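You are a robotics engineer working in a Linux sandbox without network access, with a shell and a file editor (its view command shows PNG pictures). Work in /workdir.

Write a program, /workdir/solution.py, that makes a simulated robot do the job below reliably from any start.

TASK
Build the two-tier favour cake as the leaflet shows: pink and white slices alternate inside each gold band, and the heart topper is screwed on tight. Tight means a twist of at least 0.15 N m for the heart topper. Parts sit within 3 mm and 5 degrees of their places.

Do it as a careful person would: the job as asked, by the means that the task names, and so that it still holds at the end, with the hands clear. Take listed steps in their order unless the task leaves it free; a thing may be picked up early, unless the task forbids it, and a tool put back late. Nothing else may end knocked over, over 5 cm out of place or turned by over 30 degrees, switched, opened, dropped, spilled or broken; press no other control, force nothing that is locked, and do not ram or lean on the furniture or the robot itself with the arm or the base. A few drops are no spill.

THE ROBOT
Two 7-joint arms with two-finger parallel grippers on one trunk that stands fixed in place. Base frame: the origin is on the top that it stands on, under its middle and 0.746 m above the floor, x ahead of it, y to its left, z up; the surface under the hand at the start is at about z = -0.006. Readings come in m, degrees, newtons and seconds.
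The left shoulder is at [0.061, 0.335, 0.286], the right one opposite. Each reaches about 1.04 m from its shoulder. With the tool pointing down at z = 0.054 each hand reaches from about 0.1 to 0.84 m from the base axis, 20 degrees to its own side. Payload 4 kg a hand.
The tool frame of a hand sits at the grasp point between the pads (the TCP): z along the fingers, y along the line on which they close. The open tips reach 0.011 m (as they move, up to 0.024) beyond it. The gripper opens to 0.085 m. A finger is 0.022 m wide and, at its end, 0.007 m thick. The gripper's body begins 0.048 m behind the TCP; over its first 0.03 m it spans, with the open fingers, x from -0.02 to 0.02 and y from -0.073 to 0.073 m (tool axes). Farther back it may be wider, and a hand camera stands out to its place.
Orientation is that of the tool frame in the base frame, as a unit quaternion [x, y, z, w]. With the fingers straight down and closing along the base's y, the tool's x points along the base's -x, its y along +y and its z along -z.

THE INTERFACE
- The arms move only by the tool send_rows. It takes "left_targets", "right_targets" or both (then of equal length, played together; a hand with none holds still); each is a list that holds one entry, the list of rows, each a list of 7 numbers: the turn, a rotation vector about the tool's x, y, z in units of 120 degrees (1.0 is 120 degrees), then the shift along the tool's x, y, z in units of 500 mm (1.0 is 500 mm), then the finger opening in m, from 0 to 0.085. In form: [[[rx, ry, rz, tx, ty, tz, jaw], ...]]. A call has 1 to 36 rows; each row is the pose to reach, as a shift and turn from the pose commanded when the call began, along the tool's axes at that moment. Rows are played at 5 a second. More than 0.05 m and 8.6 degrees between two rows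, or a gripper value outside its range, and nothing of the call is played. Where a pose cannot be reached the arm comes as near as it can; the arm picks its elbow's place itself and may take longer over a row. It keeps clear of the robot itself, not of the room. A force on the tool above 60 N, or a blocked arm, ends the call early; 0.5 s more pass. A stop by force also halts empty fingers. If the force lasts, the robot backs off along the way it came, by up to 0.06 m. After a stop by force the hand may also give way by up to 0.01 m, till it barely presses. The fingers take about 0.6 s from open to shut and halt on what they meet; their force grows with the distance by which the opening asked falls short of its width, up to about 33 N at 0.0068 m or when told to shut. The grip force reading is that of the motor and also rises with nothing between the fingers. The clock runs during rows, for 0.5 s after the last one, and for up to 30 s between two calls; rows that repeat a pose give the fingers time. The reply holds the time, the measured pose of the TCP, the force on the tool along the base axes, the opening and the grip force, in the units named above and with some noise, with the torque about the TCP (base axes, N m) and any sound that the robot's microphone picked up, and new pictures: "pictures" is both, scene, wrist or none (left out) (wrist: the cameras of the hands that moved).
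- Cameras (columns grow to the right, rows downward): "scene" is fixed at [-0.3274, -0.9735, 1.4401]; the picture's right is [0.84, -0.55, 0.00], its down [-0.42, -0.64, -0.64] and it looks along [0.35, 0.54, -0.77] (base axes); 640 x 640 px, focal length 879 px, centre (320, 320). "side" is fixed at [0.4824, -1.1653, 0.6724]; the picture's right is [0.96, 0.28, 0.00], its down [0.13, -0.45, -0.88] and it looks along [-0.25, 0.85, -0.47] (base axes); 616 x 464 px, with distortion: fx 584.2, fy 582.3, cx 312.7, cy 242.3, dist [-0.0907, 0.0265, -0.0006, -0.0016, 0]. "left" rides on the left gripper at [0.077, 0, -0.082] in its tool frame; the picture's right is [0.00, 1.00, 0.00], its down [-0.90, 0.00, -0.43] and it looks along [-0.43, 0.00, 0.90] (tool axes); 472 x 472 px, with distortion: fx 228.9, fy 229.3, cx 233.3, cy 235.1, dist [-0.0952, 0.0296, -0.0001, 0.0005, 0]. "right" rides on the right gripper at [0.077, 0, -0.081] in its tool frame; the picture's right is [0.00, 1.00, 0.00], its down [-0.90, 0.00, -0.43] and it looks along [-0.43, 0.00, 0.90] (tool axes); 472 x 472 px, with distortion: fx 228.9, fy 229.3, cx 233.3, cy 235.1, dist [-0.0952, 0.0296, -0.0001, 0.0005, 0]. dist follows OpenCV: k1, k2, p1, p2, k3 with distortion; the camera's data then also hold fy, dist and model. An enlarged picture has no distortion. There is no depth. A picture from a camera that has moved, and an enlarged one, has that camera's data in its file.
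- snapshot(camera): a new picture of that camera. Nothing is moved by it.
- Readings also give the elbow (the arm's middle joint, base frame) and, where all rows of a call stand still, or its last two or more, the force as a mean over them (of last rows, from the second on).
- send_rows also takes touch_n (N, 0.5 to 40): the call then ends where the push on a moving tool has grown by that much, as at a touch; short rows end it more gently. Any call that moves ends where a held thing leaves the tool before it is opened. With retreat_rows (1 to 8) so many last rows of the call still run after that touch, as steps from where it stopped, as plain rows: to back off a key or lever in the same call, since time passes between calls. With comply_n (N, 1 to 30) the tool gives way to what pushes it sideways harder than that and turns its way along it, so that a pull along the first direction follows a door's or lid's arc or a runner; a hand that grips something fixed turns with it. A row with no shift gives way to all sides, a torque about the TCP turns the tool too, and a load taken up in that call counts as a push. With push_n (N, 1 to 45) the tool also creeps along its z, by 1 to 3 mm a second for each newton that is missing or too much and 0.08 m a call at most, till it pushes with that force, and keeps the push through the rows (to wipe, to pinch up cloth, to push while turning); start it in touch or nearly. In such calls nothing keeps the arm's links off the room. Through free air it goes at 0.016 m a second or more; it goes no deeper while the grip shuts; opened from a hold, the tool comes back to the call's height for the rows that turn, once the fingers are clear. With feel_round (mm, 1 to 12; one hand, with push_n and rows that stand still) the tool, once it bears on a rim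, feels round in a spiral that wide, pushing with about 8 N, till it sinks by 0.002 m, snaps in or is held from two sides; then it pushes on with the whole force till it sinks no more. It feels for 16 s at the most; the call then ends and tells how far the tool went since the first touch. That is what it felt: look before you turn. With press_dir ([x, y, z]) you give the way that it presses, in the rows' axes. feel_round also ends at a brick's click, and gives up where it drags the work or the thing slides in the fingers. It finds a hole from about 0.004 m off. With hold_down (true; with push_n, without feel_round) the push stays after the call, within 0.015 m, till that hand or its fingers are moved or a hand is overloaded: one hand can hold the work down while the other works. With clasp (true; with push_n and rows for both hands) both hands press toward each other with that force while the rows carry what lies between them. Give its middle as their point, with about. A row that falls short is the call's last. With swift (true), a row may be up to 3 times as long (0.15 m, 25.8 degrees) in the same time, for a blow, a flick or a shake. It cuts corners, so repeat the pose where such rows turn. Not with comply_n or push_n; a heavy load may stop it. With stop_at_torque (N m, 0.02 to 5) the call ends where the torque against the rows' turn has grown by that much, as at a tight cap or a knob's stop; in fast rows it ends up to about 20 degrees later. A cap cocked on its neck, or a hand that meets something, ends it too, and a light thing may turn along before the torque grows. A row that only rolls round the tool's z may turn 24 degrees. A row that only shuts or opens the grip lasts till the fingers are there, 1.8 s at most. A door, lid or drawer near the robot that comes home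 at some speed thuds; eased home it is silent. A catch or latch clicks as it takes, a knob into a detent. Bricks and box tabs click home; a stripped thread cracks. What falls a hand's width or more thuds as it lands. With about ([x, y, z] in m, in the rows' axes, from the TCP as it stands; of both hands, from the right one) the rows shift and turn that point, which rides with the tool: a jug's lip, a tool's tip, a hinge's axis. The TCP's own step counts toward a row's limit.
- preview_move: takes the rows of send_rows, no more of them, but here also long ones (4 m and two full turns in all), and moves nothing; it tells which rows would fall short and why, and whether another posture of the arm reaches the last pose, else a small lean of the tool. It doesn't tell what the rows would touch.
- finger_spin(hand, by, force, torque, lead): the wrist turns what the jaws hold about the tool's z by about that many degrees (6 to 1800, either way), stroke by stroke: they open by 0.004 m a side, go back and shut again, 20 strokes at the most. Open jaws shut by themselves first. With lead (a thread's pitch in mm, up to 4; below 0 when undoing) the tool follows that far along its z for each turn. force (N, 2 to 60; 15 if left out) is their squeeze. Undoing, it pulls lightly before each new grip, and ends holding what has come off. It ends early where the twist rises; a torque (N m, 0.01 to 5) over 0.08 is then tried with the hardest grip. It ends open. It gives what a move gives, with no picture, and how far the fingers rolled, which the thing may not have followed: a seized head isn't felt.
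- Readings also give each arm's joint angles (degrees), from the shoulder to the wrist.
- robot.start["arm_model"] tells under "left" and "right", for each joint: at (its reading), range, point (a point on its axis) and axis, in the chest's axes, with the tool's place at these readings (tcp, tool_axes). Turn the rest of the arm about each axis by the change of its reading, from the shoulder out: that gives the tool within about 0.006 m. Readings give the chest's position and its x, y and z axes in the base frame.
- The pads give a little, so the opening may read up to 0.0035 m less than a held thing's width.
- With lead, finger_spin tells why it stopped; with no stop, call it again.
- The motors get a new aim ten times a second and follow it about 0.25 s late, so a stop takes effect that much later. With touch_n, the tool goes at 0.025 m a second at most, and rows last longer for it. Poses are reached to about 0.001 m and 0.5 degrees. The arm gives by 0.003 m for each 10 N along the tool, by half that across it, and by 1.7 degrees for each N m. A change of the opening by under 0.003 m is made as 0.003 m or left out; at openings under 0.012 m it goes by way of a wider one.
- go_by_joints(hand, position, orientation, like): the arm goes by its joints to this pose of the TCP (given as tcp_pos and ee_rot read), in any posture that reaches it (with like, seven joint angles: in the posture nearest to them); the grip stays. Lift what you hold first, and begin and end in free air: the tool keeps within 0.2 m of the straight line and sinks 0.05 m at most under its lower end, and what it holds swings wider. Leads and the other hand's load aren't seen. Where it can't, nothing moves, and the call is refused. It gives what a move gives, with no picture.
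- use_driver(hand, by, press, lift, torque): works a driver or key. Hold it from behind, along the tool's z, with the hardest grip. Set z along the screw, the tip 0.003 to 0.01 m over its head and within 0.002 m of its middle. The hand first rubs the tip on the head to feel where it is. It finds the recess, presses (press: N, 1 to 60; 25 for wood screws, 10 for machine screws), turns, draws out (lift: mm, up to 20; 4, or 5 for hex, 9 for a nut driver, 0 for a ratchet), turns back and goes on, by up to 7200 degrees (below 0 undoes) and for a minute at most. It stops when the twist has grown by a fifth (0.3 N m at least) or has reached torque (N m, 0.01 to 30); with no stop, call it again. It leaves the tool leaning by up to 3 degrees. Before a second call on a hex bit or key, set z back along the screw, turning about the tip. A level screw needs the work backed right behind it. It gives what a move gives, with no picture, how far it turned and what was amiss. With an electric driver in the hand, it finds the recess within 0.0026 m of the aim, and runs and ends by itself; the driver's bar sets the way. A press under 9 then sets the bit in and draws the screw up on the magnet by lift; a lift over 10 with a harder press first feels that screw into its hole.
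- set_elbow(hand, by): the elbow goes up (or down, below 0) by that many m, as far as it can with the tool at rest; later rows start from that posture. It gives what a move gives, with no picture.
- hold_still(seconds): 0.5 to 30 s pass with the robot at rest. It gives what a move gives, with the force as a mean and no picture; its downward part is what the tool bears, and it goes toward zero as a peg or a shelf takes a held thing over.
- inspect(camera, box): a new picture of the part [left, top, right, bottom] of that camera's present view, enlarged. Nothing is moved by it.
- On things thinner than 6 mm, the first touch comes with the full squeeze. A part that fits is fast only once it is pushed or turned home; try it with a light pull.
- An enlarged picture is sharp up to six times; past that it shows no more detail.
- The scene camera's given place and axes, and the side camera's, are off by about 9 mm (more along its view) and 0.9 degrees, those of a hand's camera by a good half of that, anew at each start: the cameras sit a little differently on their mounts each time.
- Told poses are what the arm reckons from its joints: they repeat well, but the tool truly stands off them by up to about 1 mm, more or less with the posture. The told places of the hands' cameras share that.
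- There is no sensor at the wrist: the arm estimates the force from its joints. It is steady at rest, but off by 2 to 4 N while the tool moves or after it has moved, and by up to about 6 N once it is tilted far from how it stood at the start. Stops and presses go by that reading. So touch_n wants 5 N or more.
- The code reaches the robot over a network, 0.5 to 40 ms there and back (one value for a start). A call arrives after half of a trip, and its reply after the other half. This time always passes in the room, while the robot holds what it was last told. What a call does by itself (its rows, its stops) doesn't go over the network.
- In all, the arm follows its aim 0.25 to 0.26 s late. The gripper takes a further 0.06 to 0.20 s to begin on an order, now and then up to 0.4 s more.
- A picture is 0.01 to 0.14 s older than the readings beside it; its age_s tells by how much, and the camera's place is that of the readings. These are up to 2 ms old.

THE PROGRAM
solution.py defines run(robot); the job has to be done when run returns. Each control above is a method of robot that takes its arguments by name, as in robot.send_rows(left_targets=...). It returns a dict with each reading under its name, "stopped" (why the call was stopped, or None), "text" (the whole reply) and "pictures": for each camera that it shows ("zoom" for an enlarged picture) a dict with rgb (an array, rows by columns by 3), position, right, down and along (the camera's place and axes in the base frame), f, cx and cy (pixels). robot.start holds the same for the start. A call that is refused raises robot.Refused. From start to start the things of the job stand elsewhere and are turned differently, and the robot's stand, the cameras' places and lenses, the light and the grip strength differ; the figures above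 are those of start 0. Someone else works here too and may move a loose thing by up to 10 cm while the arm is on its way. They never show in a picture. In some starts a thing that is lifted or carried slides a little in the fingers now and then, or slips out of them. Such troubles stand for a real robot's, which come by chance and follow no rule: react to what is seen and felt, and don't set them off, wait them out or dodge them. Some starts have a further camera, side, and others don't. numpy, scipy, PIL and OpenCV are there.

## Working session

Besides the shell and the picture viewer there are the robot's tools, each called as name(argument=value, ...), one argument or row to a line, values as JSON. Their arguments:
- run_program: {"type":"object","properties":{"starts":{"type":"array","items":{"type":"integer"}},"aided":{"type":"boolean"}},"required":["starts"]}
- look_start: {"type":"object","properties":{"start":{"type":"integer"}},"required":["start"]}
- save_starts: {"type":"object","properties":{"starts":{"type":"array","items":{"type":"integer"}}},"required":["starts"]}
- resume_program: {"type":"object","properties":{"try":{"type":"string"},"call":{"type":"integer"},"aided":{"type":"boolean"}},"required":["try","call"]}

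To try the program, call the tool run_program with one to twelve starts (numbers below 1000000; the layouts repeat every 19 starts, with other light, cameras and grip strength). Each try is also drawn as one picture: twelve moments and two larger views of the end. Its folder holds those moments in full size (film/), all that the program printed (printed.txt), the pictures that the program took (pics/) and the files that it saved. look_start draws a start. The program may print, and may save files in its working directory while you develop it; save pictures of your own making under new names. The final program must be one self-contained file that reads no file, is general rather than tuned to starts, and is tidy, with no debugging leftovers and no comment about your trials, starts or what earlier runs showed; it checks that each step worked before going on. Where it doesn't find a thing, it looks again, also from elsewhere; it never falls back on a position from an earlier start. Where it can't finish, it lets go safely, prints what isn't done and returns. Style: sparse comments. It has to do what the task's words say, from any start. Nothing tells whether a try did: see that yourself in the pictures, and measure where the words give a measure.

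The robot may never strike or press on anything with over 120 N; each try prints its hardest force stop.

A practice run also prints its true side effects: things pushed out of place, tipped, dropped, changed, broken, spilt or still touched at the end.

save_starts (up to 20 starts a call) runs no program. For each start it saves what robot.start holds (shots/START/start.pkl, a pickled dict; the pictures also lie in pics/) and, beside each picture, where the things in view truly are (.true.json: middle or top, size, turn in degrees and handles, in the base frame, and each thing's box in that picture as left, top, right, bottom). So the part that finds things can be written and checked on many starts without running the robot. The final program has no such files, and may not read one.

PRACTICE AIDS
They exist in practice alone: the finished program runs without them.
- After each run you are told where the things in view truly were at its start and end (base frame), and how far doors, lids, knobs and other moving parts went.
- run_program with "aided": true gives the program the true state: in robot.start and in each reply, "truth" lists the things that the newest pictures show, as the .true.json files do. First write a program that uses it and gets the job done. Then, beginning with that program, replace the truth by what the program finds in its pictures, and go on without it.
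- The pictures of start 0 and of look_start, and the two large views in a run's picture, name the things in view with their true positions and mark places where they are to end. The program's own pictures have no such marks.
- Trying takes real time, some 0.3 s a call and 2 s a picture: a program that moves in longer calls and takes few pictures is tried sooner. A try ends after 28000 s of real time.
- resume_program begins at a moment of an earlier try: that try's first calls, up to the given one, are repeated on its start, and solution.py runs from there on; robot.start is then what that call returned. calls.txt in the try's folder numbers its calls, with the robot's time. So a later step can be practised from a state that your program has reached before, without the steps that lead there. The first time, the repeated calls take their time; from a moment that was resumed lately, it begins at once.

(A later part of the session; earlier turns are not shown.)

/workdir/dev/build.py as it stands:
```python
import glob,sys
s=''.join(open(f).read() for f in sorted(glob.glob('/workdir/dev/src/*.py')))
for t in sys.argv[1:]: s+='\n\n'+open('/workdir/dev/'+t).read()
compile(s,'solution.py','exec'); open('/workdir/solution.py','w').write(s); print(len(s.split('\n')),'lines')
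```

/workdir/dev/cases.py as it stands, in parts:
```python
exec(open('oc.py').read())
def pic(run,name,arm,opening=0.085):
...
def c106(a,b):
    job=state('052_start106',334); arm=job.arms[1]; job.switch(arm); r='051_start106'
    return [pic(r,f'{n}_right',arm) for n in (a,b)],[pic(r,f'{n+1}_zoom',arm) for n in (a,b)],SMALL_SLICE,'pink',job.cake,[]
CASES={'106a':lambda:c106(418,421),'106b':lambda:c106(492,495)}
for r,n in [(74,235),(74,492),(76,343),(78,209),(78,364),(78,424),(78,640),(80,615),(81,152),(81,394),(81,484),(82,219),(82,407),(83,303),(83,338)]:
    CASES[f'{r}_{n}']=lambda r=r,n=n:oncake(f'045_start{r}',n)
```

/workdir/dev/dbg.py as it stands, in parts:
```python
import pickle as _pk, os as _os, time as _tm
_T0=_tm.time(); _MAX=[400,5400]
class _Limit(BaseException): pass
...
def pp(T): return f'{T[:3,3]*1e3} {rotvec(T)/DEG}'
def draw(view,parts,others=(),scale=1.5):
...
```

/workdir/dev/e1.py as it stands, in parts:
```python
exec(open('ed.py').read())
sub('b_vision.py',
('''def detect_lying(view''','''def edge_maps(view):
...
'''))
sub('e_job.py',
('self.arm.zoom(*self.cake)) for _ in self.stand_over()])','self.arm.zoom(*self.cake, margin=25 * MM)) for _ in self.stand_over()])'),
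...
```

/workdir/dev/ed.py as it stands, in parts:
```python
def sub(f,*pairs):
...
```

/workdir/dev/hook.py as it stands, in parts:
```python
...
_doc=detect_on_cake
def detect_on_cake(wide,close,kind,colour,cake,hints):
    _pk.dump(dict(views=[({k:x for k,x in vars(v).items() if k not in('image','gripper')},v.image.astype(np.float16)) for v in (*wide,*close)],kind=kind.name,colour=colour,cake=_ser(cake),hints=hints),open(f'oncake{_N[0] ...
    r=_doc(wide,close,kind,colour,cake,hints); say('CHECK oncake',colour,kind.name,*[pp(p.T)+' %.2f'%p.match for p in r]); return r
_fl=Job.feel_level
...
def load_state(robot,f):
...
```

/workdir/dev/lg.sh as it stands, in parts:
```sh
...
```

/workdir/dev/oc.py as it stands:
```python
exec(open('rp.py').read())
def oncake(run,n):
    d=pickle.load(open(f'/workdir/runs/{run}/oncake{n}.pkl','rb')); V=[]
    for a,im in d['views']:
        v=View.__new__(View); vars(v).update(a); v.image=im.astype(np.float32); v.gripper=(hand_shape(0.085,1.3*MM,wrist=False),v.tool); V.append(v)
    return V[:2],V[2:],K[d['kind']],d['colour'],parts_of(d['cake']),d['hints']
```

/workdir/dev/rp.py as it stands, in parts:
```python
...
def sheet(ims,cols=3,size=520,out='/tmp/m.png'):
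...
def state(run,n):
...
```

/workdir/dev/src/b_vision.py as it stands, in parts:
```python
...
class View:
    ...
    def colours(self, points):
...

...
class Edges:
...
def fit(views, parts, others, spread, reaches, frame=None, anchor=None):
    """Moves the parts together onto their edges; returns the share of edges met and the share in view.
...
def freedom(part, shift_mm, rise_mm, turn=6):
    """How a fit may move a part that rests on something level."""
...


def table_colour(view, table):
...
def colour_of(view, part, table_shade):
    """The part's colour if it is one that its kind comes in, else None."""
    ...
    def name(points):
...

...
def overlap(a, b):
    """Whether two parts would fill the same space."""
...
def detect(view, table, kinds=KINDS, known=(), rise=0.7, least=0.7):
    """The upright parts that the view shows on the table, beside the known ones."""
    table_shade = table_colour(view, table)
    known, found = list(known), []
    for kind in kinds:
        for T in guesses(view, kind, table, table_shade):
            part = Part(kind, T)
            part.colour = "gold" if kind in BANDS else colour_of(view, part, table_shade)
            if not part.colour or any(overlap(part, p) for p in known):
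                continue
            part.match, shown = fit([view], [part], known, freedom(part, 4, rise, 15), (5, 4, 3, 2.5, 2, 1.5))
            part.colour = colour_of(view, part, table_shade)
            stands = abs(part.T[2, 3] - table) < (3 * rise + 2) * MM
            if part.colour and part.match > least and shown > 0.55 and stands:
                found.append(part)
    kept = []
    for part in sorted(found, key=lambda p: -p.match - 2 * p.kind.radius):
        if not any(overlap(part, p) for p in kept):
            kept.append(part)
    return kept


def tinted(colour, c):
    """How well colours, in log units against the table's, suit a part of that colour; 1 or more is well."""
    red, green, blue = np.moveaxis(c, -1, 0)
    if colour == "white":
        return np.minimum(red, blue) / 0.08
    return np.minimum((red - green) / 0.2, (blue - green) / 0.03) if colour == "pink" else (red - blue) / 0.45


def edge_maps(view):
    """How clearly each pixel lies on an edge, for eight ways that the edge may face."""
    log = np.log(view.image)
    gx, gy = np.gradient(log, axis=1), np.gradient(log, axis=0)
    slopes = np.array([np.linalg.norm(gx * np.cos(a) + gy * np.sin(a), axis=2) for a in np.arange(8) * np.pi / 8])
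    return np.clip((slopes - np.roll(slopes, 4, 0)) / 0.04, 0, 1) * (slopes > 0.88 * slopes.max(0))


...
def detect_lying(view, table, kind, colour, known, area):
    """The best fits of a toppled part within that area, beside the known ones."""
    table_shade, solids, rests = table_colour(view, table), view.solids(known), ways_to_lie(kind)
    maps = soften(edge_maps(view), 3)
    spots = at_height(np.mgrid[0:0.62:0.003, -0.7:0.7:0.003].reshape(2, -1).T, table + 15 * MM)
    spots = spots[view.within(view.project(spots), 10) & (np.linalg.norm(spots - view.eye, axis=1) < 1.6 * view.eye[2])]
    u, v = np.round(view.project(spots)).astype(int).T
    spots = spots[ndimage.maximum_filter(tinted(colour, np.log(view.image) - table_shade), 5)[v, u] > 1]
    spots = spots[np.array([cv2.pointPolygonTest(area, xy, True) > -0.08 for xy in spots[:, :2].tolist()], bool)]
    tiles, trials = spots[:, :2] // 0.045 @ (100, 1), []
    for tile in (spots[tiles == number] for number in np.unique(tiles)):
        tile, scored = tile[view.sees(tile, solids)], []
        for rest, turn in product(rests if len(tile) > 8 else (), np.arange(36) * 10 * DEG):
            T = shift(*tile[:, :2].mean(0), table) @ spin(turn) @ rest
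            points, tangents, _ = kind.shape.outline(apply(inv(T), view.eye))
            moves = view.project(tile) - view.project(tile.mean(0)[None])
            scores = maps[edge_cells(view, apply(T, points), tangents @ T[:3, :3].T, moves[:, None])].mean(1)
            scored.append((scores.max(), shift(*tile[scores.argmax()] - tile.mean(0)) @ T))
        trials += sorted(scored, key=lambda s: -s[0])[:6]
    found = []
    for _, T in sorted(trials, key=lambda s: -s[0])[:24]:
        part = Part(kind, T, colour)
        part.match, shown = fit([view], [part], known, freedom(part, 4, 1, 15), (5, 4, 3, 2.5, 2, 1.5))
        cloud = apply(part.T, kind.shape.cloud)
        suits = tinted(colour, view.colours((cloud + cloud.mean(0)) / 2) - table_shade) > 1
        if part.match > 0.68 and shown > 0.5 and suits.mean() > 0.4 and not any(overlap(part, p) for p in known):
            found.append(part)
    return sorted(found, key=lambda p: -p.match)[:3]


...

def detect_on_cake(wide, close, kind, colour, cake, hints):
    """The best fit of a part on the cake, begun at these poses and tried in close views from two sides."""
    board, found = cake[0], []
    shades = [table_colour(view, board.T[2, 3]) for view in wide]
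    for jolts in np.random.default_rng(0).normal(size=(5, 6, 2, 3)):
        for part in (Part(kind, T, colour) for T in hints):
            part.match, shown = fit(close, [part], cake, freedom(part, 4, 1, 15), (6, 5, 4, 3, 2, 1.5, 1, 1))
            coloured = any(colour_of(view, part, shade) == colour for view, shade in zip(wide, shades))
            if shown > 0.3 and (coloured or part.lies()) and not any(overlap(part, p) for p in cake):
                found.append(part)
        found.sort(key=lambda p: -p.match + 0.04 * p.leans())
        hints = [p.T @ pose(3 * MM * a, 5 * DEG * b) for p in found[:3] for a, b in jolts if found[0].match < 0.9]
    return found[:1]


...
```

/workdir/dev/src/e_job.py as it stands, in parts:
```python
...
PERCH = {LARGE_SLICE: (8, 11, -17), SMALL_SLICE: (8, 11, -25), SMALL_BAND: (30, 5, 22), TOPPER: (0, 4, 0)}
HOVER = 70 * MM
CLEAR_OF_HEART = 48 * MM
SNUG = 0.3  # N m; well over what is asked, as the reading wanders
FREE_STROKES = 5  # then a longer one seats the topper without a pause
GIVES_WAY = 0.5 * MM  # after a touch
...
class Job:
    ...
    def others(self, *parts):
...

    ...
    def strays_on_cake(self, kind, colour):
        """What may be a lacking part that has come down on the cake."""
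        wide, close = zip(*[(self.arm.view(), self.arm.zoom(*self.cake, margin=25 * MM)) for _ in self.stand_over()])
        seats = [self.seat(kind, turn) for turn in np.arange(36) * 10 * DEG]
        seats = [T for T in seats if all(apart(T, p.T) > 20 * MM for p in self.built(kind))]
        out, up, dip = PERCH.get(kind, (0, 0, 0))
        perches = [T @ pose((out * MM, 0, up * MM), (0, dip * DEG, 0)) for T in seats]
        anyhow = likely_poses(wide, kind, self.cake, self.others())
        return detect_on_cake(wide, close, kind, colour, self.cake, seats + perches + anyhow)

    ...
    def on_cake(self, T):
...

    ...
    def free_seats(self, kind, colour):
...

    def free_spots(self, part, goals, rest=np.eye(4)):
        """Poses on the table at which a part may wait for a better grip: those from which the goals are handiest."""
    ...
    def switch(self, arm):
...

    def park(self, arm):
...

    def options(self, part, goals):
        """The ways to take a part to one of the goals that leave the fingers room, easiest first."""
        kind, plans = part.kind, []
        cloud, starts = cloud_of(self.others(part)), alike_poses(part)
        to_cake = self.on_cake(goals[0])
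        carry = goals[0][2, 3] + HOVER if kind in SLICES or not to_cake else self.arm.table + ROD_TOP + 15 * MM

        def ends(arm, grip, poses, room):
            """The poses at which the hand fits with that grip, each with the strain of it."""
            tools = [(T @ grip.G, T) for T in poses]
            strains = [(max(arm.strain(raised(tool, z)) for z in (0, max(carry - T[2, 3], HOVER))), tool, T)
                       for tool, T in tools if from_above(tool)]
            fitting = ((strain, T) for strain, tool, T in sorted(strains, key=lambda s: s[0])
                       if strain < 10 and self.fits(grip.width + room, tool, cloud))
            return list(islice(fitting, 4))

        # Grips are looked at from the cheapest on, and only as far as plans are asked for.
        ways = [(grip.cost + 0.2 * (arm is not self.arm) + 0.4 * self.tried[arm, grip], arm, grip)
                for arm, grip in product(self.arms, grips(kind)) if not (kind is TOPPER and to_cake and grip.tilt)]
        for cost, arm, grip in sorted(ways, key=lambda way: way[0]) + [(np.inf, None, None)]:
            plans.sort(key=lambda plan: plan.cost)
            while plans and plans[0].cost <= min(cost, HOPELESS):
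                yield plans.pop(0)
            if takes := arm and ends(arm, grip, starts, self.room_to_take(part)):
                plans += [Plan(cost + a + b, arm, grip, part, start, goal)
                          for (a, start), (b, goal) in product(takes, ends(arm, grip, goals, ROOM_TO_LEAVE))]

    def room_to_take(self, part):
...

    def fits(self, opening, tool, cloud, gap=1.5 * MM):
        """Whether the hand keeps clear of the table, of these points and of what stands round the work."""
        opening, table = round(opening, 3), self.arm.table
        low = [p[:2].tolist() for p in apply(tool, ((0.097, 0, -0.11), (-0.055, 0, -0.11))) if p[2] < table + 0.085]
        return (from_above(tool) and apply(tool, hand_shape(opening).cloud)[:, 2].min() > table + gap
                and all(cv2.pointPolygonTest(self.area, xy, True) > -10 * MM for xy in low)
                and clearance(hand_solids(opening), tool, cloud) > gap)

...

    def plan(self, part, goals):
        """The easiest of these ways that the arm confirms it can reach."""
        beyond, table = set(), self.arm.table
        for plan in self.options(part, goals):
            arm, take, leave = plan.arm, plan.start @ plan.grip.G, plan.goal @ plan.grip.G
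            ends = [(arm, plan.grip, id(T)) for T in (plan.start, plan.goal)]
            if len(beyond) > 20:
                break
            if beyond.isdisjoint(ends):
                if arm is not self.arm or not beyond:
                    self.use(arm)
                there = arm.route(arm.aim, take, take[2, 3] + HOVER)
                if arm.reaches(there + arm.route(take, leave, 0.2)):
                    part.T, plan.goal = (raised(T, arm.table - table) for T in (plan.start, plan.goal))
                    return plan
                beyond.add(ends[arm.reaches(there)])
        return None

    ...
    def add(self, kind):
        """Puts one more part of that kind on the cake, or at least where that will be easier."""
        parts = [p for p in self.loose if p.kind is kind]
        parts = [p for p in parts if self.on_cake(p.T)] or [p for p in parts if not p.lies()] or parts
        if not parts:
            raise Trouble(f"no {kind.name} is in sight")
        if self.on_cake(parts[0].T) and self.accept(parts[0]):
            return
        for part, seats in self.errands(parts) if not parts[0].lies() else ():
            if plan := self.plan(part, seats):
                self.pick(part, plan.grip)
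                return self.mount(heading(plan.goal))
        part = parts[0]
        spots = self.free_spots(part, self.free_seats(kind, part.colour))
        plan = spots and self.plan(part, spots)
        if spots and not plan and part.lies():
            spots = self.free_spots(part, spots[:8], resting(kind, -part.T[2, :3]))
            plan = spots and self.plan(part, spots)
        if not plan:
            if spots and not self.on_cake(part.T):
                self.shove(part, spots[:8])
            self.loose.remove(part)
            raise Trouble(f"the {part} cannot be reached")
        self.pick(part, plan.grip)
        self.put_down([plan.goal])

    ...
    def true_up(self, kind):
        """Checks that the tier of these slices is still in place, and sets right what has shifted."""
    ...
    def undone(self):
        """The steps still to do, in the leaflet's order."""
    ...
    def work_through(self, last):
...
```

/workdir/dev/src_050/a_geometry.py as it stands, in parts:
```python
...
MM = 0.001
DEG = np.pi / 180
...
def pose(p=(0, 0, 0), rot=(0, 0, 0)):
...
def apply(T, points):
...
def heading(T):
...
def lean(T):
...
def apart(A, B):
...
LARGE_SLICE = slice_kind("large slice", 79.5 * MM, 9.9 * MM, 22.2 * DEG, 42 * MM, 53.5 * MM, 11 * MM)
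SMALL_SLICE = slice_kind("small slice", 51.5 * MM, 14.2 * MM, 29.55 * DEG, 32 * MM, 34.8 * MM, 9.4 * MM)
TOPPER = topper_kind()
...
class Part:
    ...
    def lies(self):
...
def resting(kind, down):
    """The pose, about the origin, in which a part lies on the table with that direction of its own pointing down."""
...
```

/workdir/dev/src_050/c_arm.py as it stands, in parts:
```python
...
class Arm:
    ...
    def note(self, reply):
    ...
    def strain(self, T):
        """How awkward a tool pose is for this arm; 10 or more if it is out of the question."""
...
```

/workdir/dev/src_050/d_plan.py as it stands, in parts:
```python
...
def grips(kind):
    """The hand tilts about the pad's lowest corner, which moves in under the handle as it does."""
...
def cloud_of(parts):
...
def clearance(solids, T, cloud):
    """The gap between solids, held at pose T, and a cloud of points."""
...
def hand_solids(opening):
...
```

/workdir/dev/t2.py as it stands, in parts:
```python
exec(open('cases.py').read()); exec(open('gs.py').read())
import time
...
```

```bash
cd /workdir/dev; cat > e2.py <<'E'
exec(open('ed.py').read())
sub('b_vision.py',
('''        return np.minimum(red, blue) / 0.08
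''','''        return np.minimum(np.minimum(red, blue) / 0.08, (0.5 - red + green) / 0.2)
'''),
('''def edge_maps(view):''','''def has_its_tint(view, part, table_shade):
    cloud = apply(part.T, part.kind.shape.cloud)
    return np.mean(tinted(part.colour, view.colours((cloud + cloud.mean(0)) / 2) - table_shade) > 1) > 0.4


def edge_maps(view):'''),
(('''        cloud = apply(part.T, kind.shape.cloud)
        suits =''','''            found.append(part)
    return sorted(found, key=lambda p: -p.match)[:3]'''),'''        free = not any(overlap(part, p) for p in known)
        if part.match > 0.68 and shown > 0.5 and free and has_its_tint(view, part, table_shade):
'''),
(('def detect_on_cake(','''        found.sort(key=lambda p: -p.match + 0.04'''),'''def detect_on_cake(wide, close, table, kind, colour, known, hints):
    """The best fit of a part on the cake, begun at these poses and tried in close views from two sides."""
    shaded, found = [(view, table_colour(view, table)) for view in wide], []
    for jolts in np.random.default_rng().normal(size=(5, 6, 2, 3)):
        for part in (Part(kind, T, colour) for T in hints):
            part.match, shown = fit(close, [part], known, freedom(part, 4, 1, 15), (6, 5, 4, 3, 2, 1.5, 1, 1))
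            coloured = any(has_its_tint(view, part, shade) if part.lies() else colour_of(view, part, shade) == colour
                           for view, shade in shaded)
            if shown > 0.3 and coloured and not any(overlap(part, p) for p in known):
                found.append(part)
'''))
sub('e_job.py',('detect_on_cake(wide, close, kind, colour, self.cake, seats + perches + anyhow)','detect_on_cake(wide, close, self.arm.table, kind, colour, self.others(), seats + perches + anyhow)'))
sub('dbg.py',('def detect_on_cake(wide,close,kind,colour,cake,hints):','def detect_on_cake(wide,close,table,kind,colour,cake,hints):'),('r=_doc(wide,close,kind','r=_doc(wide,close,table,kind'))
E
python e2.py; cat > t3.py <<'E'
exec(open('cases.py').read())
import time
from multiprocessing import Pool
names=sys.argv[1:] or list(CASES)
def one(name):
    w,c,kind,col,cake,h=CASES[name](); t=time.time()
    if name[:3]=='106': job=state('052_start106',334); job.switch(job.arms[1])
    else:
        r,n=name.split('_'); r='045_start'+r; job=state(r,max(k for k in (int(f.split('state')[1][:-4]) for f in glob.glob(f'../runs/{r}/state*.pkl')) if k<int(n)))
    job.cake=cake; job.turned=getattr(job,'turned',0)
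    job.loose=[p for p in job.loose if p.kind is not kind or max(fit([v],[replace(p)],[],freedom(p,2,.5),(3,2,1.5))[0] for v in w)>0.5]
    job.stand_over=lambda:range(2); W=list(w); C=list(c); job.arm.view=lambda:W.pop(0); job.arm.zoom=lambda *a,**k:C.pop(0)
    r=job.strays_on_cake(kind,col); t1=time.time()-t
    if not r: print(name,'none'); return []
    b=r[0]; job.loose.append(b); out=[]
    seats=job.free_seats(kind,col)
    d=lambda p:p and '%s f%d t%d c%.1f'%(p.arm.name,heading(p.grip.G)/DEG,p.grip.tilt/DEG,p.cost)
    out.append(d(next(job.options(b,seats),None)) if seats else 'noseat')
    spots=job.free_spots(b,seats or job.seats(kind,col)); out.append(d(next(job.options(b,spots),None)))
    if not out[-1]: spots=job.free_spots(b,spots[:8],resting(kind,-b.T[2,:3])); out.append(d(next(job.options(b,spots),None)))
    wrong=[has_its_tint(v,replace(b,colour={'pink':'white'}.get(col,'pink')),table_colour(v,job.arm.table)) for v in w]
    print(name,kind.name,'%.0fs %.0fs'%(t1,time.time()-t),'%.2f'%b.match,pp(b.T),'lean %d'%(lean(b.T)/DEG),out,any(wrong),flush=True)
    return [(draw(v,[b],cake,1),name+' %.2f'%b.match) for v in c]
with Pool(2) as pool: ims=sum(pool.map(one,names,1),[])
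sheet(ims,6,310)
E
OMP_NUM_THREADS=1 timeout 570 python t3.py
```

```text
106a small slice 27s 30s 0.91 [ 296.  -103.3  102.3] [-37.2  -9.9 110.5] lean 32 ['right f45 t0 c1.3', 'right f45 t0 c1.3'] False
106b small slice 31s 37s 0.85 [ 285.6 -118.   102. ] [-51.2   5.3 110.5] lean 43 [None, None, None] False
74_235 large slice 26s 28s 0.98 [207.3  73.6  28. ] [-14.2 -12.9 -97.4] lean 16 ['left f0 t-18 c0.6', 'left f0 t-18 c0.6'] False
74_492 small slice 27s 32s 0.91 [260.8 130.7 100.3] [ -1.3 -31.1  -6.2] lean 31 ['right f0 t0 c1.9', 'right f0 t0 c2.1'] False
76_343 short pillar 26s 31s 0.96 [271.7 -10.3 100.1] [-0. -0. 50.] lean 0 ['left f0 t0 c0.0', 'left f0 t0 c0.0'] False
78_209 large slice 26s 27s 0.97 [316.7  30.2  24.7] [  0.2 -16.7   3.4] lean 16 ['left f0 t0 c0.0', 'left f0 t0 c0.0'] False
78_364 large slice 25s 27s 0.97 [314.6  42.1  24.8] [  2.1 -16.   11.6] lean 16 ['left f0 t0 c0.0', 'left f0 t0 c0.0'] False
78_424 large slice 25s 27s 0.95 [307.9  73.6  47.5] [-38.2 -18.9  39.4] lean 41 ['right f-67 t-10 c3.2', 'left f-67 t-36 c4.5'] False
80_615 small slice 24s 61s 0.90 [241.5 -63.6  96.4] [ 14.7 -19.3  74. ] lean 22 ['right f0 t-27 c1.2', 'left f180 t10 c1.1'] False
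78_640 small band 32s 94s 0.98 [275.2  11.6  83.6] [ 35.2 -23.5 165.5] lean 28 [None, 'right f0 t0 c0.0'] False
81_152 large slice 28s 29s 0.98 [ 239.4 -142.9   21.8] [ -19.4   -9.9 -129.1] lean 17 ['right f180 t0 c0.5', 'right f180 t0 c0.5'] False
81_394 large slice 25s 32s 0.98 [339.8 -84.9  21.3] [  0.9 -16.5   6.4] lean 16 ['right f0 t0 c0.0', 'right f0 t0 c0.2'] False
81_484 large slice 24s 51s 0.93 [ 280.6 -154.4   21. ] [-13.1 -12.9 -86.3] lean 16 ['right f0 t0 c0.4', 'right f0 t0 c0.3'] False
82_219 large slice 25s 26s 0.98 [230.2  44.4  41.8] [-22.2  72.7 160.4] lean 50 ['right f-90 t36 c5.6', 'right f-67 t18 c3.6'] False
82_407 large slice 24s 33s 0.94 [229.2  44.7  42.1] [-21.   72.9 159.4] lean 50 ['left f90 t-54 c6.5', 'right f-67 t18 c6.4'] False
83_303 tier plate 33s 35s 0.97 [369.   30.8  26.8] [ 46.2   2.3 142.1] lean 34 ['left f0 t10 c0.2', 'left f0 t10 c0.2'] False
83_338 tier plate 36s 38s 0.88 [369.2  31.3  27.4] [21.  28.8 44.1] lean 34 ['left f0 t10 c0.2', 'left f0 t-10 c0.2'] FalseTraceback (most recent call last):
  File "/workdir/dev/e2.py", line 29, in <module>
    sub('dbg.py',('def detect_on_cake(wide,close,kind,colour,cake,hints):','def detect_on_cake(wide,close,table,kind,colour,cake,hints):'),('r=_doc(wide,close,kind','r=_doc(wide,close,table,kind'))
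    ~~~^^^^^^^^^^^^^^^^^^^^^^^^^^^^^^^^^^^^^^^^^^^^^^^^^^^^^^^^^^^^^^^^^^^^^^^^^^^^^^^^^^^^^^^^^^^^^^^^^^^^^^^^^^^^^^^^^^^^^^^^^^^^^^^^^^^^^^^^^^^^^^^^^^^^^^^^^^^^^^^^^^^^^^^^^^^^^^^^^^^^^^^^^^^^^^
  File "<string>", line 5, in sub
AssertionError: def detect_on_cake(wide,close,kind,colour,cake,hints):
```

```bash
cd /workdir/dev; grep -n "detect_on_cake(\|_doc(" dbg.py; cat > t4.py <<'E'
exec(open('cases.py').read())
job=state('052_start106',334); job.switch(job.arms[1])
b=Part(SMALL_SLICE,pose(np.array([285.6,-118,102])*MM,np.array([-51.2,5.3,110.5])*DEG),'pink')
print('rose',apply(b.T,(0,0,0.04))*1e3-job.cake[0].T[:3,3]*1e3)
cloud=cloud_of(job.cake); L=[]
for g in grips(SMALL_SLICE):
    tool=b.T@g.G
    if tool[2,2]<-0.5: L.append((clearance(hand_solids(0.023),tool,cloud)*1e3,heading(g.G)/DEG,g.tilt/DEG,tool[2,1],tool[2,2],min(a.strain(tool) for a in job.arms)))
np.set_printoptions(precision=2); print(np.array(sorted(L)[::-1][:14]))
E
python t4.py
```

```text
rose [ 12.9 -14.3 132.8]
[[   0.13  180.    -90.     -0.3    -0.62    0.  ]
 [   0.13    0.     90.      0.3    -0.62    0.  ]
 [  -0.43    0.     45.      0.3    -0.95    2.56]
 [  -0.43  180.    -54.     -0.3    -0.93    0.49]
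 [  -0.43    0.     36.      0.3    -0.95    1.19]
 [  -0.43    0.     54.      0.3    -0.93    4.85]
 [  -0.43  180.    -45.     -0.3    -0.95    0.46]
 [  -0.43    0.     72.      0.3    -0.81    1.39]
 [  -0.43  180.    -36.     -0.3    -0.95    0.44]
 [  -0.43  180.    -72.     -0.3    -0.81    1.39]
 [  -0.43   22.5    72.      0.04   -0.88    0.  ]
 [  -0.43   22.5    90.      0.04   -0.69    0.  ]
 [  -0.43 -157.5   -72.     -0.04   -0.88    0.  ]
 [  -0.43 -157.5   -90.     -0.04   -0.69    0.  ]]
```

```bash
cd /workdir/dev; ls -t *.py | head -30; tail -30 ../runs/045_start83/solution.py | cut -c1-260
```

```text
t4.py
t3.py
e2.py
e1.py
t2.py
gs.py
cases.py
t1.py
dbg.py
final_051.py
ends.py
hook.py
lint.py
t6.py
t5.py
x.py
oc.py
inj.py
t.py
xw.py
x_centre.py
rp.py
tp.py
ed.py
tb.py
t7.py
x2.py
x1.py
build.py
lib.py
    except Trouble as e: print(e)
    except _Limit: print('LIMIT')
    except Exception as e:
        import traceback; say('CRASH',traceback.format_exc()[-900:]); print('CRASH',repr(e)[:100])
    say('END'); say('real',round(_os.stat('log.txt').st_mtime-_T0),'cpu',round(_tm.process_time()))


_J=[None]; _D=dict(left=None,n=0); PATIENCE=7; _MAX[:]=[1100,4500]
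_ji=Job.__init__
def _ji2(s,robot):
    _ji(s,robot); _J[0]=s; _D['rng']=r=np.random.default_rng(int(robot.start['pictures']['scene']['rgb'].sum())); _D['at']=set(r.choice(23,4,replace=False).tolist())
Job.__init__=_ji2
_pick=Job.pick
def _pick2(s,part,grip):
    _D['left']=None; _pick(s,part,grip)
    if _D['n'] in _D['at']: _D['left']=int(_D['rng'].integers(8,42))
    _D['n']+=1
Job.pick=_pick2
_ga=Spy.__getattr__
def _send(s,**kw):
    key=[k for k in kw if 'targets' in k][0]; rows=kw[key][0]; job=_J[0]
    if job and job.held and _D['left'] is not None and 'push_n' not in kw:
        i=_D['left']
        if i<len(rows):
            _D['left']=None; f=_ga(s,'send_rows')
            f(**{key:[rows[:i]+[r[:6]+[job.arm.width+0.012] for r in rows[i:i+2]]]}); rep=dict(f(**{key:[[[0.0]*7]*2]})); rep['stopped']='released'
            say('CHECK RELEASE',job.held,'row',i,(np.array(rep[key[:-7]+'tcp_pos'])-job.cake[0].T[:3,3])*1e3); return rep
        _D['left']-=len(rows)
    return _ga(s,'send_rows')(**kw)
Spy.send_rows=_send
```

```bash
cd /workdir/dev; cat > e3.py <<'E'
exec(open('ed.py').read())
sub('hook.py',('def detect_on_cake(wide,close,kind,colour,cake,hints):','def detect_on_cake(wide,close,table,kind,colour,cake,hints):'),('r=_doc(wide,close,kind','r=_doc(wide,close,table,kind'))
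sub('e_job.py',
('    def options(self, part, goals):','    def options(self, part, goals, gap=GAP):'),
('def ends(arm, grip, poses, room):','def ends(arm, grip, poses, room, gap=GAP):'),
('self.fits(grip.width + room, tool, cloud))','self.fits(grip.width + room, tool, cloud, gap))'),
('ends(arm, grip, starts, self.room_to_take(part)):','ends(arm, grip, starts, self.room_to_take(part), gap):'),
('cloud, gap=1.5 * MM):','cloud, gap=GAP):'),
('    def plan(self, part, goals):','    def plan(self, part, goals, gap=GAP):'),
('for plan in self.options(part, goals):\n            arm','for plan in self.options(part, goals, gap):\n            arm'),
('HOVER = 70 * MM\n','HOVER = 70 * MM\nGAP = 1.5 * MM  # between the hand and other things\nBRUSHING = -1 * MM\n'),
('''        if spots and not plan and part.lies():
''','''        if spots and not plan and self.on_cake(part.T):
            plan = self.plan(part, spots, BRUSHING)
        if spots and not plan and part.lies():
'''))
E
python e3.py; cat inj.py; cat ends.py; for s in 96 97 98 99 100 101 102 103 104 105 107; do echo $s $(wc -l < ../runs/051_start$s/calls.txt) $(grep -c snapshot ../runs/051_start$s/calls.txt) $(cat ../runs/051_start$s/printed.txt); done; python ends.py 051
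```

```text
_J=[None]; _D=dict(left=None,n=0); PATIENCE=7; _MAX[:]=[1100,4500]
_ji=Job.__init__
def _ji2(s,robot):
    _ji(s,robot); _J[0]=s; _D['rng']=r=np.random.default_rng(int(robot.start['pictures']['scene']['rgb'].sum())); _D['at']=set(r.choice(23,4,replace=False).tolist())
Job.__init__=_ji2
_pick=Job.pick
def _pick2(s,part,grip):
    _D['left']=None; _pick(s,part,grip)
    if _D['n'] in _D['at']: _D['left']=int(_D['rng'].integers(8,42))
    _D['n']+=1
Job.pick=_pick2
_ga=Spy.__getattr__
def _send(s,**kw):
    key=[k for k in kw if 'targets' in k][0]; rows=kw[key][0]; job=_J[0]
    if job and job.held and _D['left'] is not None and 'push_n' not in kw:
        i=_D['left']
        if i<len(rows):
            _D['left']=None; f=_ga(s,'send_rows')
            f(**{key:[rows[:i]+[r[:6]+[job.arm.width+0.012] for r in rows[i:i+2]]]}); rep=dict(f(**{key:[[[0.0]*7]*2]})); rep['stopped']='released'
            say('CHECK RELEASE',job.held,'row',i,(np.array(rep[key[:-7]+'tcp_pos'])-job.cake[0].T[:3,3])*1e3); return rep
        _D['left']-=len(rows)
    return _ga(s,'send_rows')(**kw)
Spy.send_rows=_send
import sys,glob,cv2,numpy as np,os
L=[]
for d in sorted(glob.glob('/workdir/runs/'+sys.argv[1]+'_*')):
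    f=sorted(glob.glob(d+'/pics/*_zoom.png'),key=lambda f:int(os.path.basename(f).split('_')[0]))[-1]
    im=cv2.resize(cv2.imread(f),(380,380),interpolation=cv2.INTER_AREA); cv2.putText(im,d.split('start')[-1],(5,18),0,.6,(0,255,255),2); L.append(im)
L+=[L[0]*0]*(-len(L)%4); cv2.imwrite('/tmp/m.png',np.vstack([np.hstack(L[i:i+4]) for i in range(0,len(L),4)]))
96 623 37
97 556 33
98 593 34
99 561 35
100 547 33
101 566 44
102 576 38
103 570 34
104 538 32
105 628 39
107 549 36
```

View /tmp/m.png

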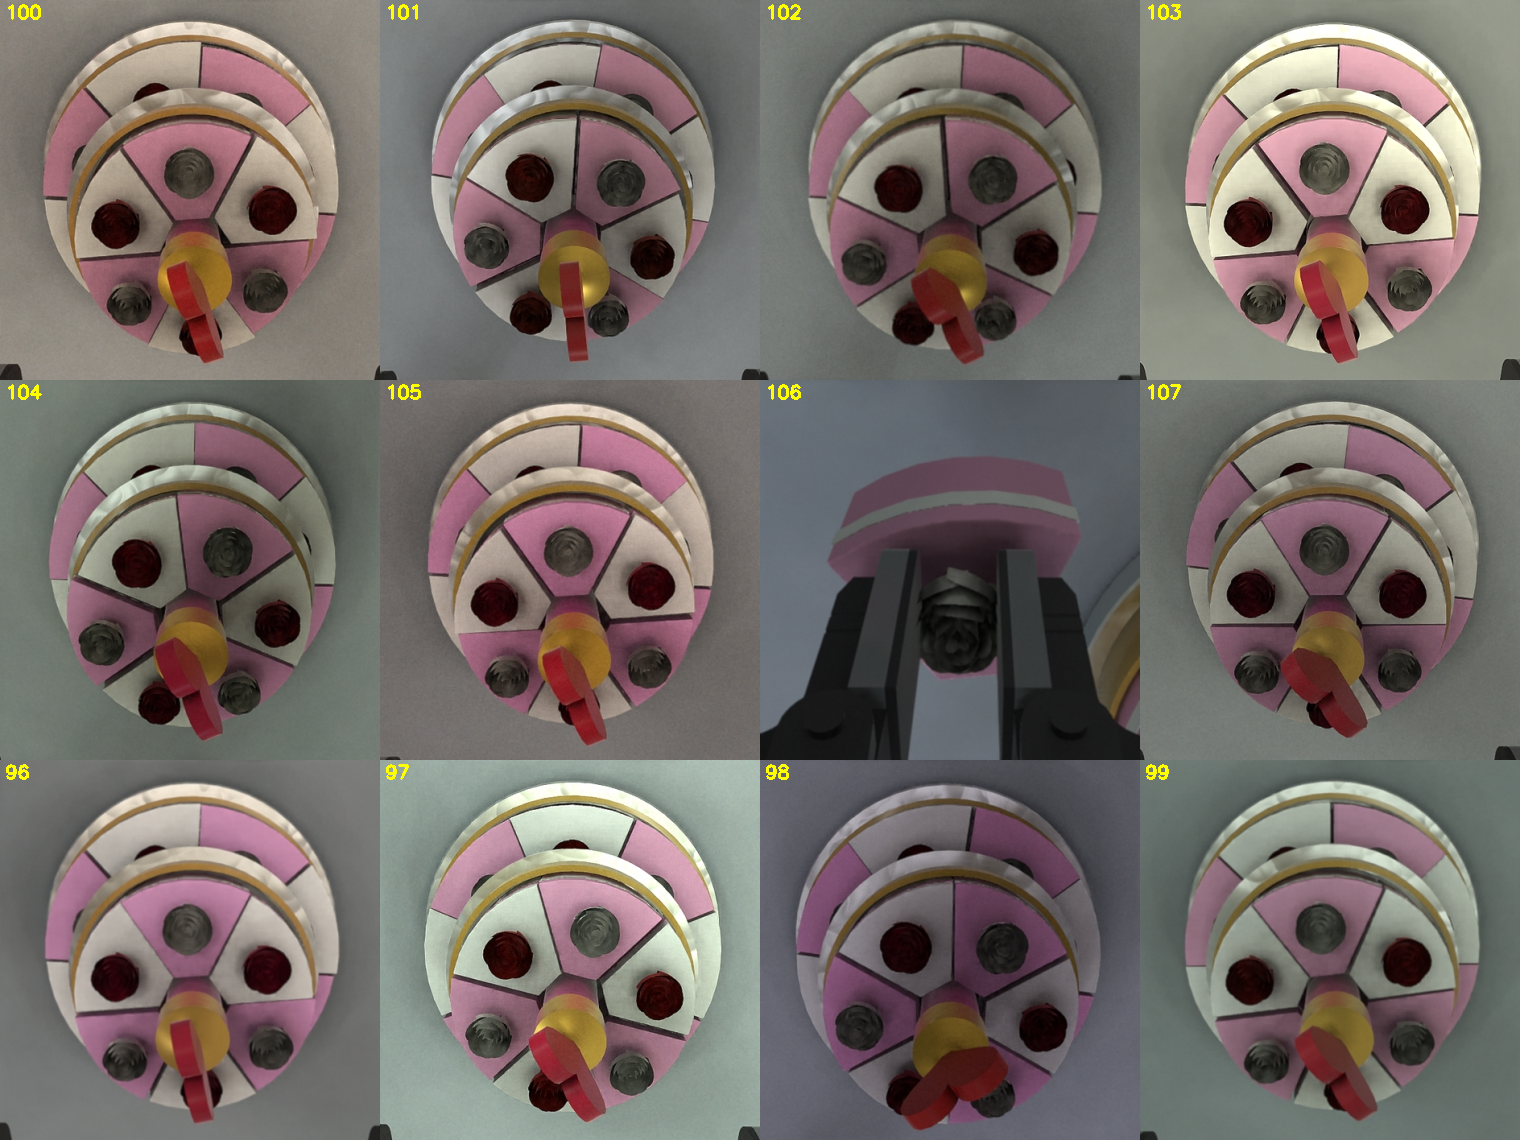

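```bash
cd /workdir/dev; grep -n "BRUSHING\|GAP" src/e_job.py; sed -n '336,347p' ../runs/051_start106/calls.txt; cat > x.py <<'E'
CASES={630.9:('052_start106',334,1)}
_MAX[:]=[1000,3000]
def _run(robot):
    name,n,lost=CASES[min(CASES,key=lambda t:abs(t-robot.start['time_s']))]
    job=load_state(robot,f'/workdir/runs/{name}/state{n}.pkl')
    if lost:
        for a in job.arms: a.note(robot.start); a.aim=a.T; a.opening=a.width
        job.switch(max(job.arms,key=lambda a:apart(a.T,a.rest)))
        job.loose=[p for p in job.loose if p.kind is not job.undone()[0]]
    last=job.undone()[0]; job.work_through(last)
    if last in (LARGE_SLICE,TOPPER,SMALL_SLICE): job.true_up(SMALL_SLICE if last is TOPPER else last)
    job.park(job.arm)
E
python build.py dbg.py hook.py x.py
```

```text
16:GAP = 1.5 * MM  # between the hand and other things
17:BRUSHING = -1 * MM
318:    def options(self, part, goals, gap=GAP):
325:        def ends(arm, grip, poses, room, gap=GAP):
348:    def fits(self, opening, tool, cloud, gap=GAP):
359:    def plan(self, part, goals, gap=GAP):
658:            plan = self.plan(part, spots, BRUSHING)
336 617.3 s inspect
337 618.9 s send_rows
338 619.0 s inspect
339 621.0 s send_rows
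340 622.3 s send_rows
341 624.0 s send_rows
342 624.1 s inspect
343 630.9 s send_rows
344 632.2 s send_rows
345 633.3 s send_rows
346 640.5 s send_rows
347 640.5 s snapshot
2085 lines
```

resume_program(
  try="051_start106",
  call=343,
)

```text
start 106: the program ran to its end; ended at 977 s after 186 calls; force stops 0; side effects: none; picture: runs/053_start106/film.png
truly, at the start (base frame, m): cake board middle [0.249, -0.087, 0.073], turned -81.0 degrees; long white pillar middle [0.373, -0.437, 0.03], turned -54.0 degrees; large gold band middle [0.408, -0.283, 0.007], turned -85.0 degrees; silver tier plate middle [0.415, 0.032, 0.008], turned -86.0 degrees; short pink pillar middle [0.295, -0.435, 0.015], turned -49.0 degrees; small gold band middle [0.398, -0.289, 0.006], turned -81.0 degrees; large pink cake slice middle [0.132, 0.062, 0.026], turned -81.0 degrees; large white cake slice middle [0.169, 0.254, 0.026], turned -70.0 degrees; large pink cake slice middle [0.188, 0.163, 0.026], turned -81.0 degrees; large white cake slice middle [0.251, 0.068, 0.026], turned -101.0 degrees; large pink cake slice middle [0.269, 0.256, 0.026], turned -76.0 degrees; large white cake slice middle [0.283, 0.169, 0.026], turned -86.0 degrees; large pink cake slice middle [0.393, 0.171, 0.026], turned -96.0 degrees; large white cake slice middle [0.367, 0.285, 0.026], turned -65.0 degrees; small pink cake slice middle [0.103, -0.236, 0.021], turned -105.0 degrees; small white cake slice middle [0.18, -0.273, 0.021], turned -78.0 degrees
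truly, at the end (base frame, m): cake board middle [0.248, -0.087, 0.073], turned -81.0 degrees; long white pillar middle [0.248, -0.086, 0.047], turned -55.0 degrees; large gold band middle [0.248, -0.087, 0.02], turned -95.0 degrees; silver tier plate middle [0.249, -0.087, 0.091], turned -111.0 degrees; short pink pillar middle [0.249, -0.086, 0.121], turned -15.0 degrees; small gold band middle [0.25, -0.086, 0.093], turned -115.0 degrees; large pink cake slice middle [0.252, -0.133, 0.043], turned -175.0 degrees; large white cake slice middle [0.279, -0.05, 0.043], turned -41.0 degrees; large pink cake slice middle [0.245, -0.04, 0.043], turned 5.0 degrees; large white cake slice middle [0.284, -0.117, 0.043], turned -130.0 degrees; large pink cake slice middle [0.295, -0.083, 0.043], turned -86.0 degrees; large white cake slice middle [0.212, -0.056, 0.043], turned 50.0 degrees; large pink cake slice middle [0.201, -0.091, 0.043], turned 95.0 degrees; large white cake slice middle [0.218, -0.122, 0.043], turned 139.0 degrees; small pink cake slice middle [0.283, -0.084, 0.111], turned -85.0 degrees; small white cake slice middle [0.269, -0.114, 0.111], turned -146.0 degrees
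```

```bash
cd /workdir/dev; H=30 ./lg.sh 053; grep "PLAN\|seated" ../runs/053_start106/log.txt | cut -c1-150
```

```text
== 053_start106 [513] STATE 513 1 20 [520] real 1037 cpu 68
[334] TROUBLE no small slice is in sight
[350] CHECK stray pink small slice [ 583. -169. 14.6] [-72.2 -54. 15. ] 0.41
[371] CHECK oncake pink small slice [ 296. -103.2 102.4] [-37.2 -9.8 110.6] 0.91
[371] CHECK seated pink small slice [ 8.9 -19.6 14.1] [-37.1 -8.2 106.3]
[519] OVER turned 4.1
[519] OVER 0.7/-0.0/0.0 m0.65 | 1.0/-1.1/0.5 m0.66 | 1.1/-0.1/0.6 m0.94 | 0.6/-0.0/0.4 m0.88 | 0.8/-0.0/-0.1 m0.98 | 1.3/-0.1/0.8 m0.87 | 0.6/-0.1/0.3 m0.93 | 1.0/-0.1/0.
[371] CHECK seated pink small slice [  8.9 -19.6  14.1] [-37.1  -8.2 106.3]
[373] PLAN pink small slice right from [ 296.  -103.2] to [ 380.  -200.    -1.4] 0 facing 45 tilt 0 cost 1.3
[391] PLAN pink small slice right from [ 104.2 -236.5] to [285.5 -84.4  88.3] 4 facing 23 tilt -36 cost 3.1
[410]  seated pink small slice [ 0. -0. -0.] [0.  0.  0.2]
[411] PLAN white small slice right from [ 178.8 -365.3] to [215.7 -88.8  88.3] -176 facing -22 tilt -36 cost 2.4
[431]  seated white small slice [ 0.7 -0.5 -0.2] [-0.   0.   0.2]
[433] PLAN pink small slice right from [ 380. -200.] to [ 232.6 -118.3   88.4] -116 facing 158 tilt -10 cost 2.1
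[452]  seated pink small slice [ 0.5 -0.  -0. ] [ 0.   0.  -0.5]
[453] PLAN white small slice right from [ 181.6 -272.7] to [ 269.7 -115.5   88.6] -56 facing 0 tilt -27 cost 2.0
[472]  seated white small slice [ 1.1  0.1 -0.1] [-0.   0.  -0.2]
[473] PLAN white small slice right from [ 276.1 -304.4] to [265.2 -56.   88.6] 64 facing 23 tilt -18 cost 0.9
[492]  seated white small slice [ 0.5  0.3 -0. ] [-0.   0.  -0.1]
[494] PLAN pink small slice right from [ 275.1 -226.9] to [229.6 -57.   88.6] 124 facing 0 tilt -27 cost 1.2
[513]  seated pink small slice [ 1.2 -0.  -0. ] [0.  0.  0.2]
```

```bash
cd /workdir/dev; cp -r src src_053; sed -i 's/_MAX=\[400,5400\]/_MAX=[1100,5400]/' dbg.py; python build.py dbg.py hook.py inj.py
```

```text
2096 lines
```

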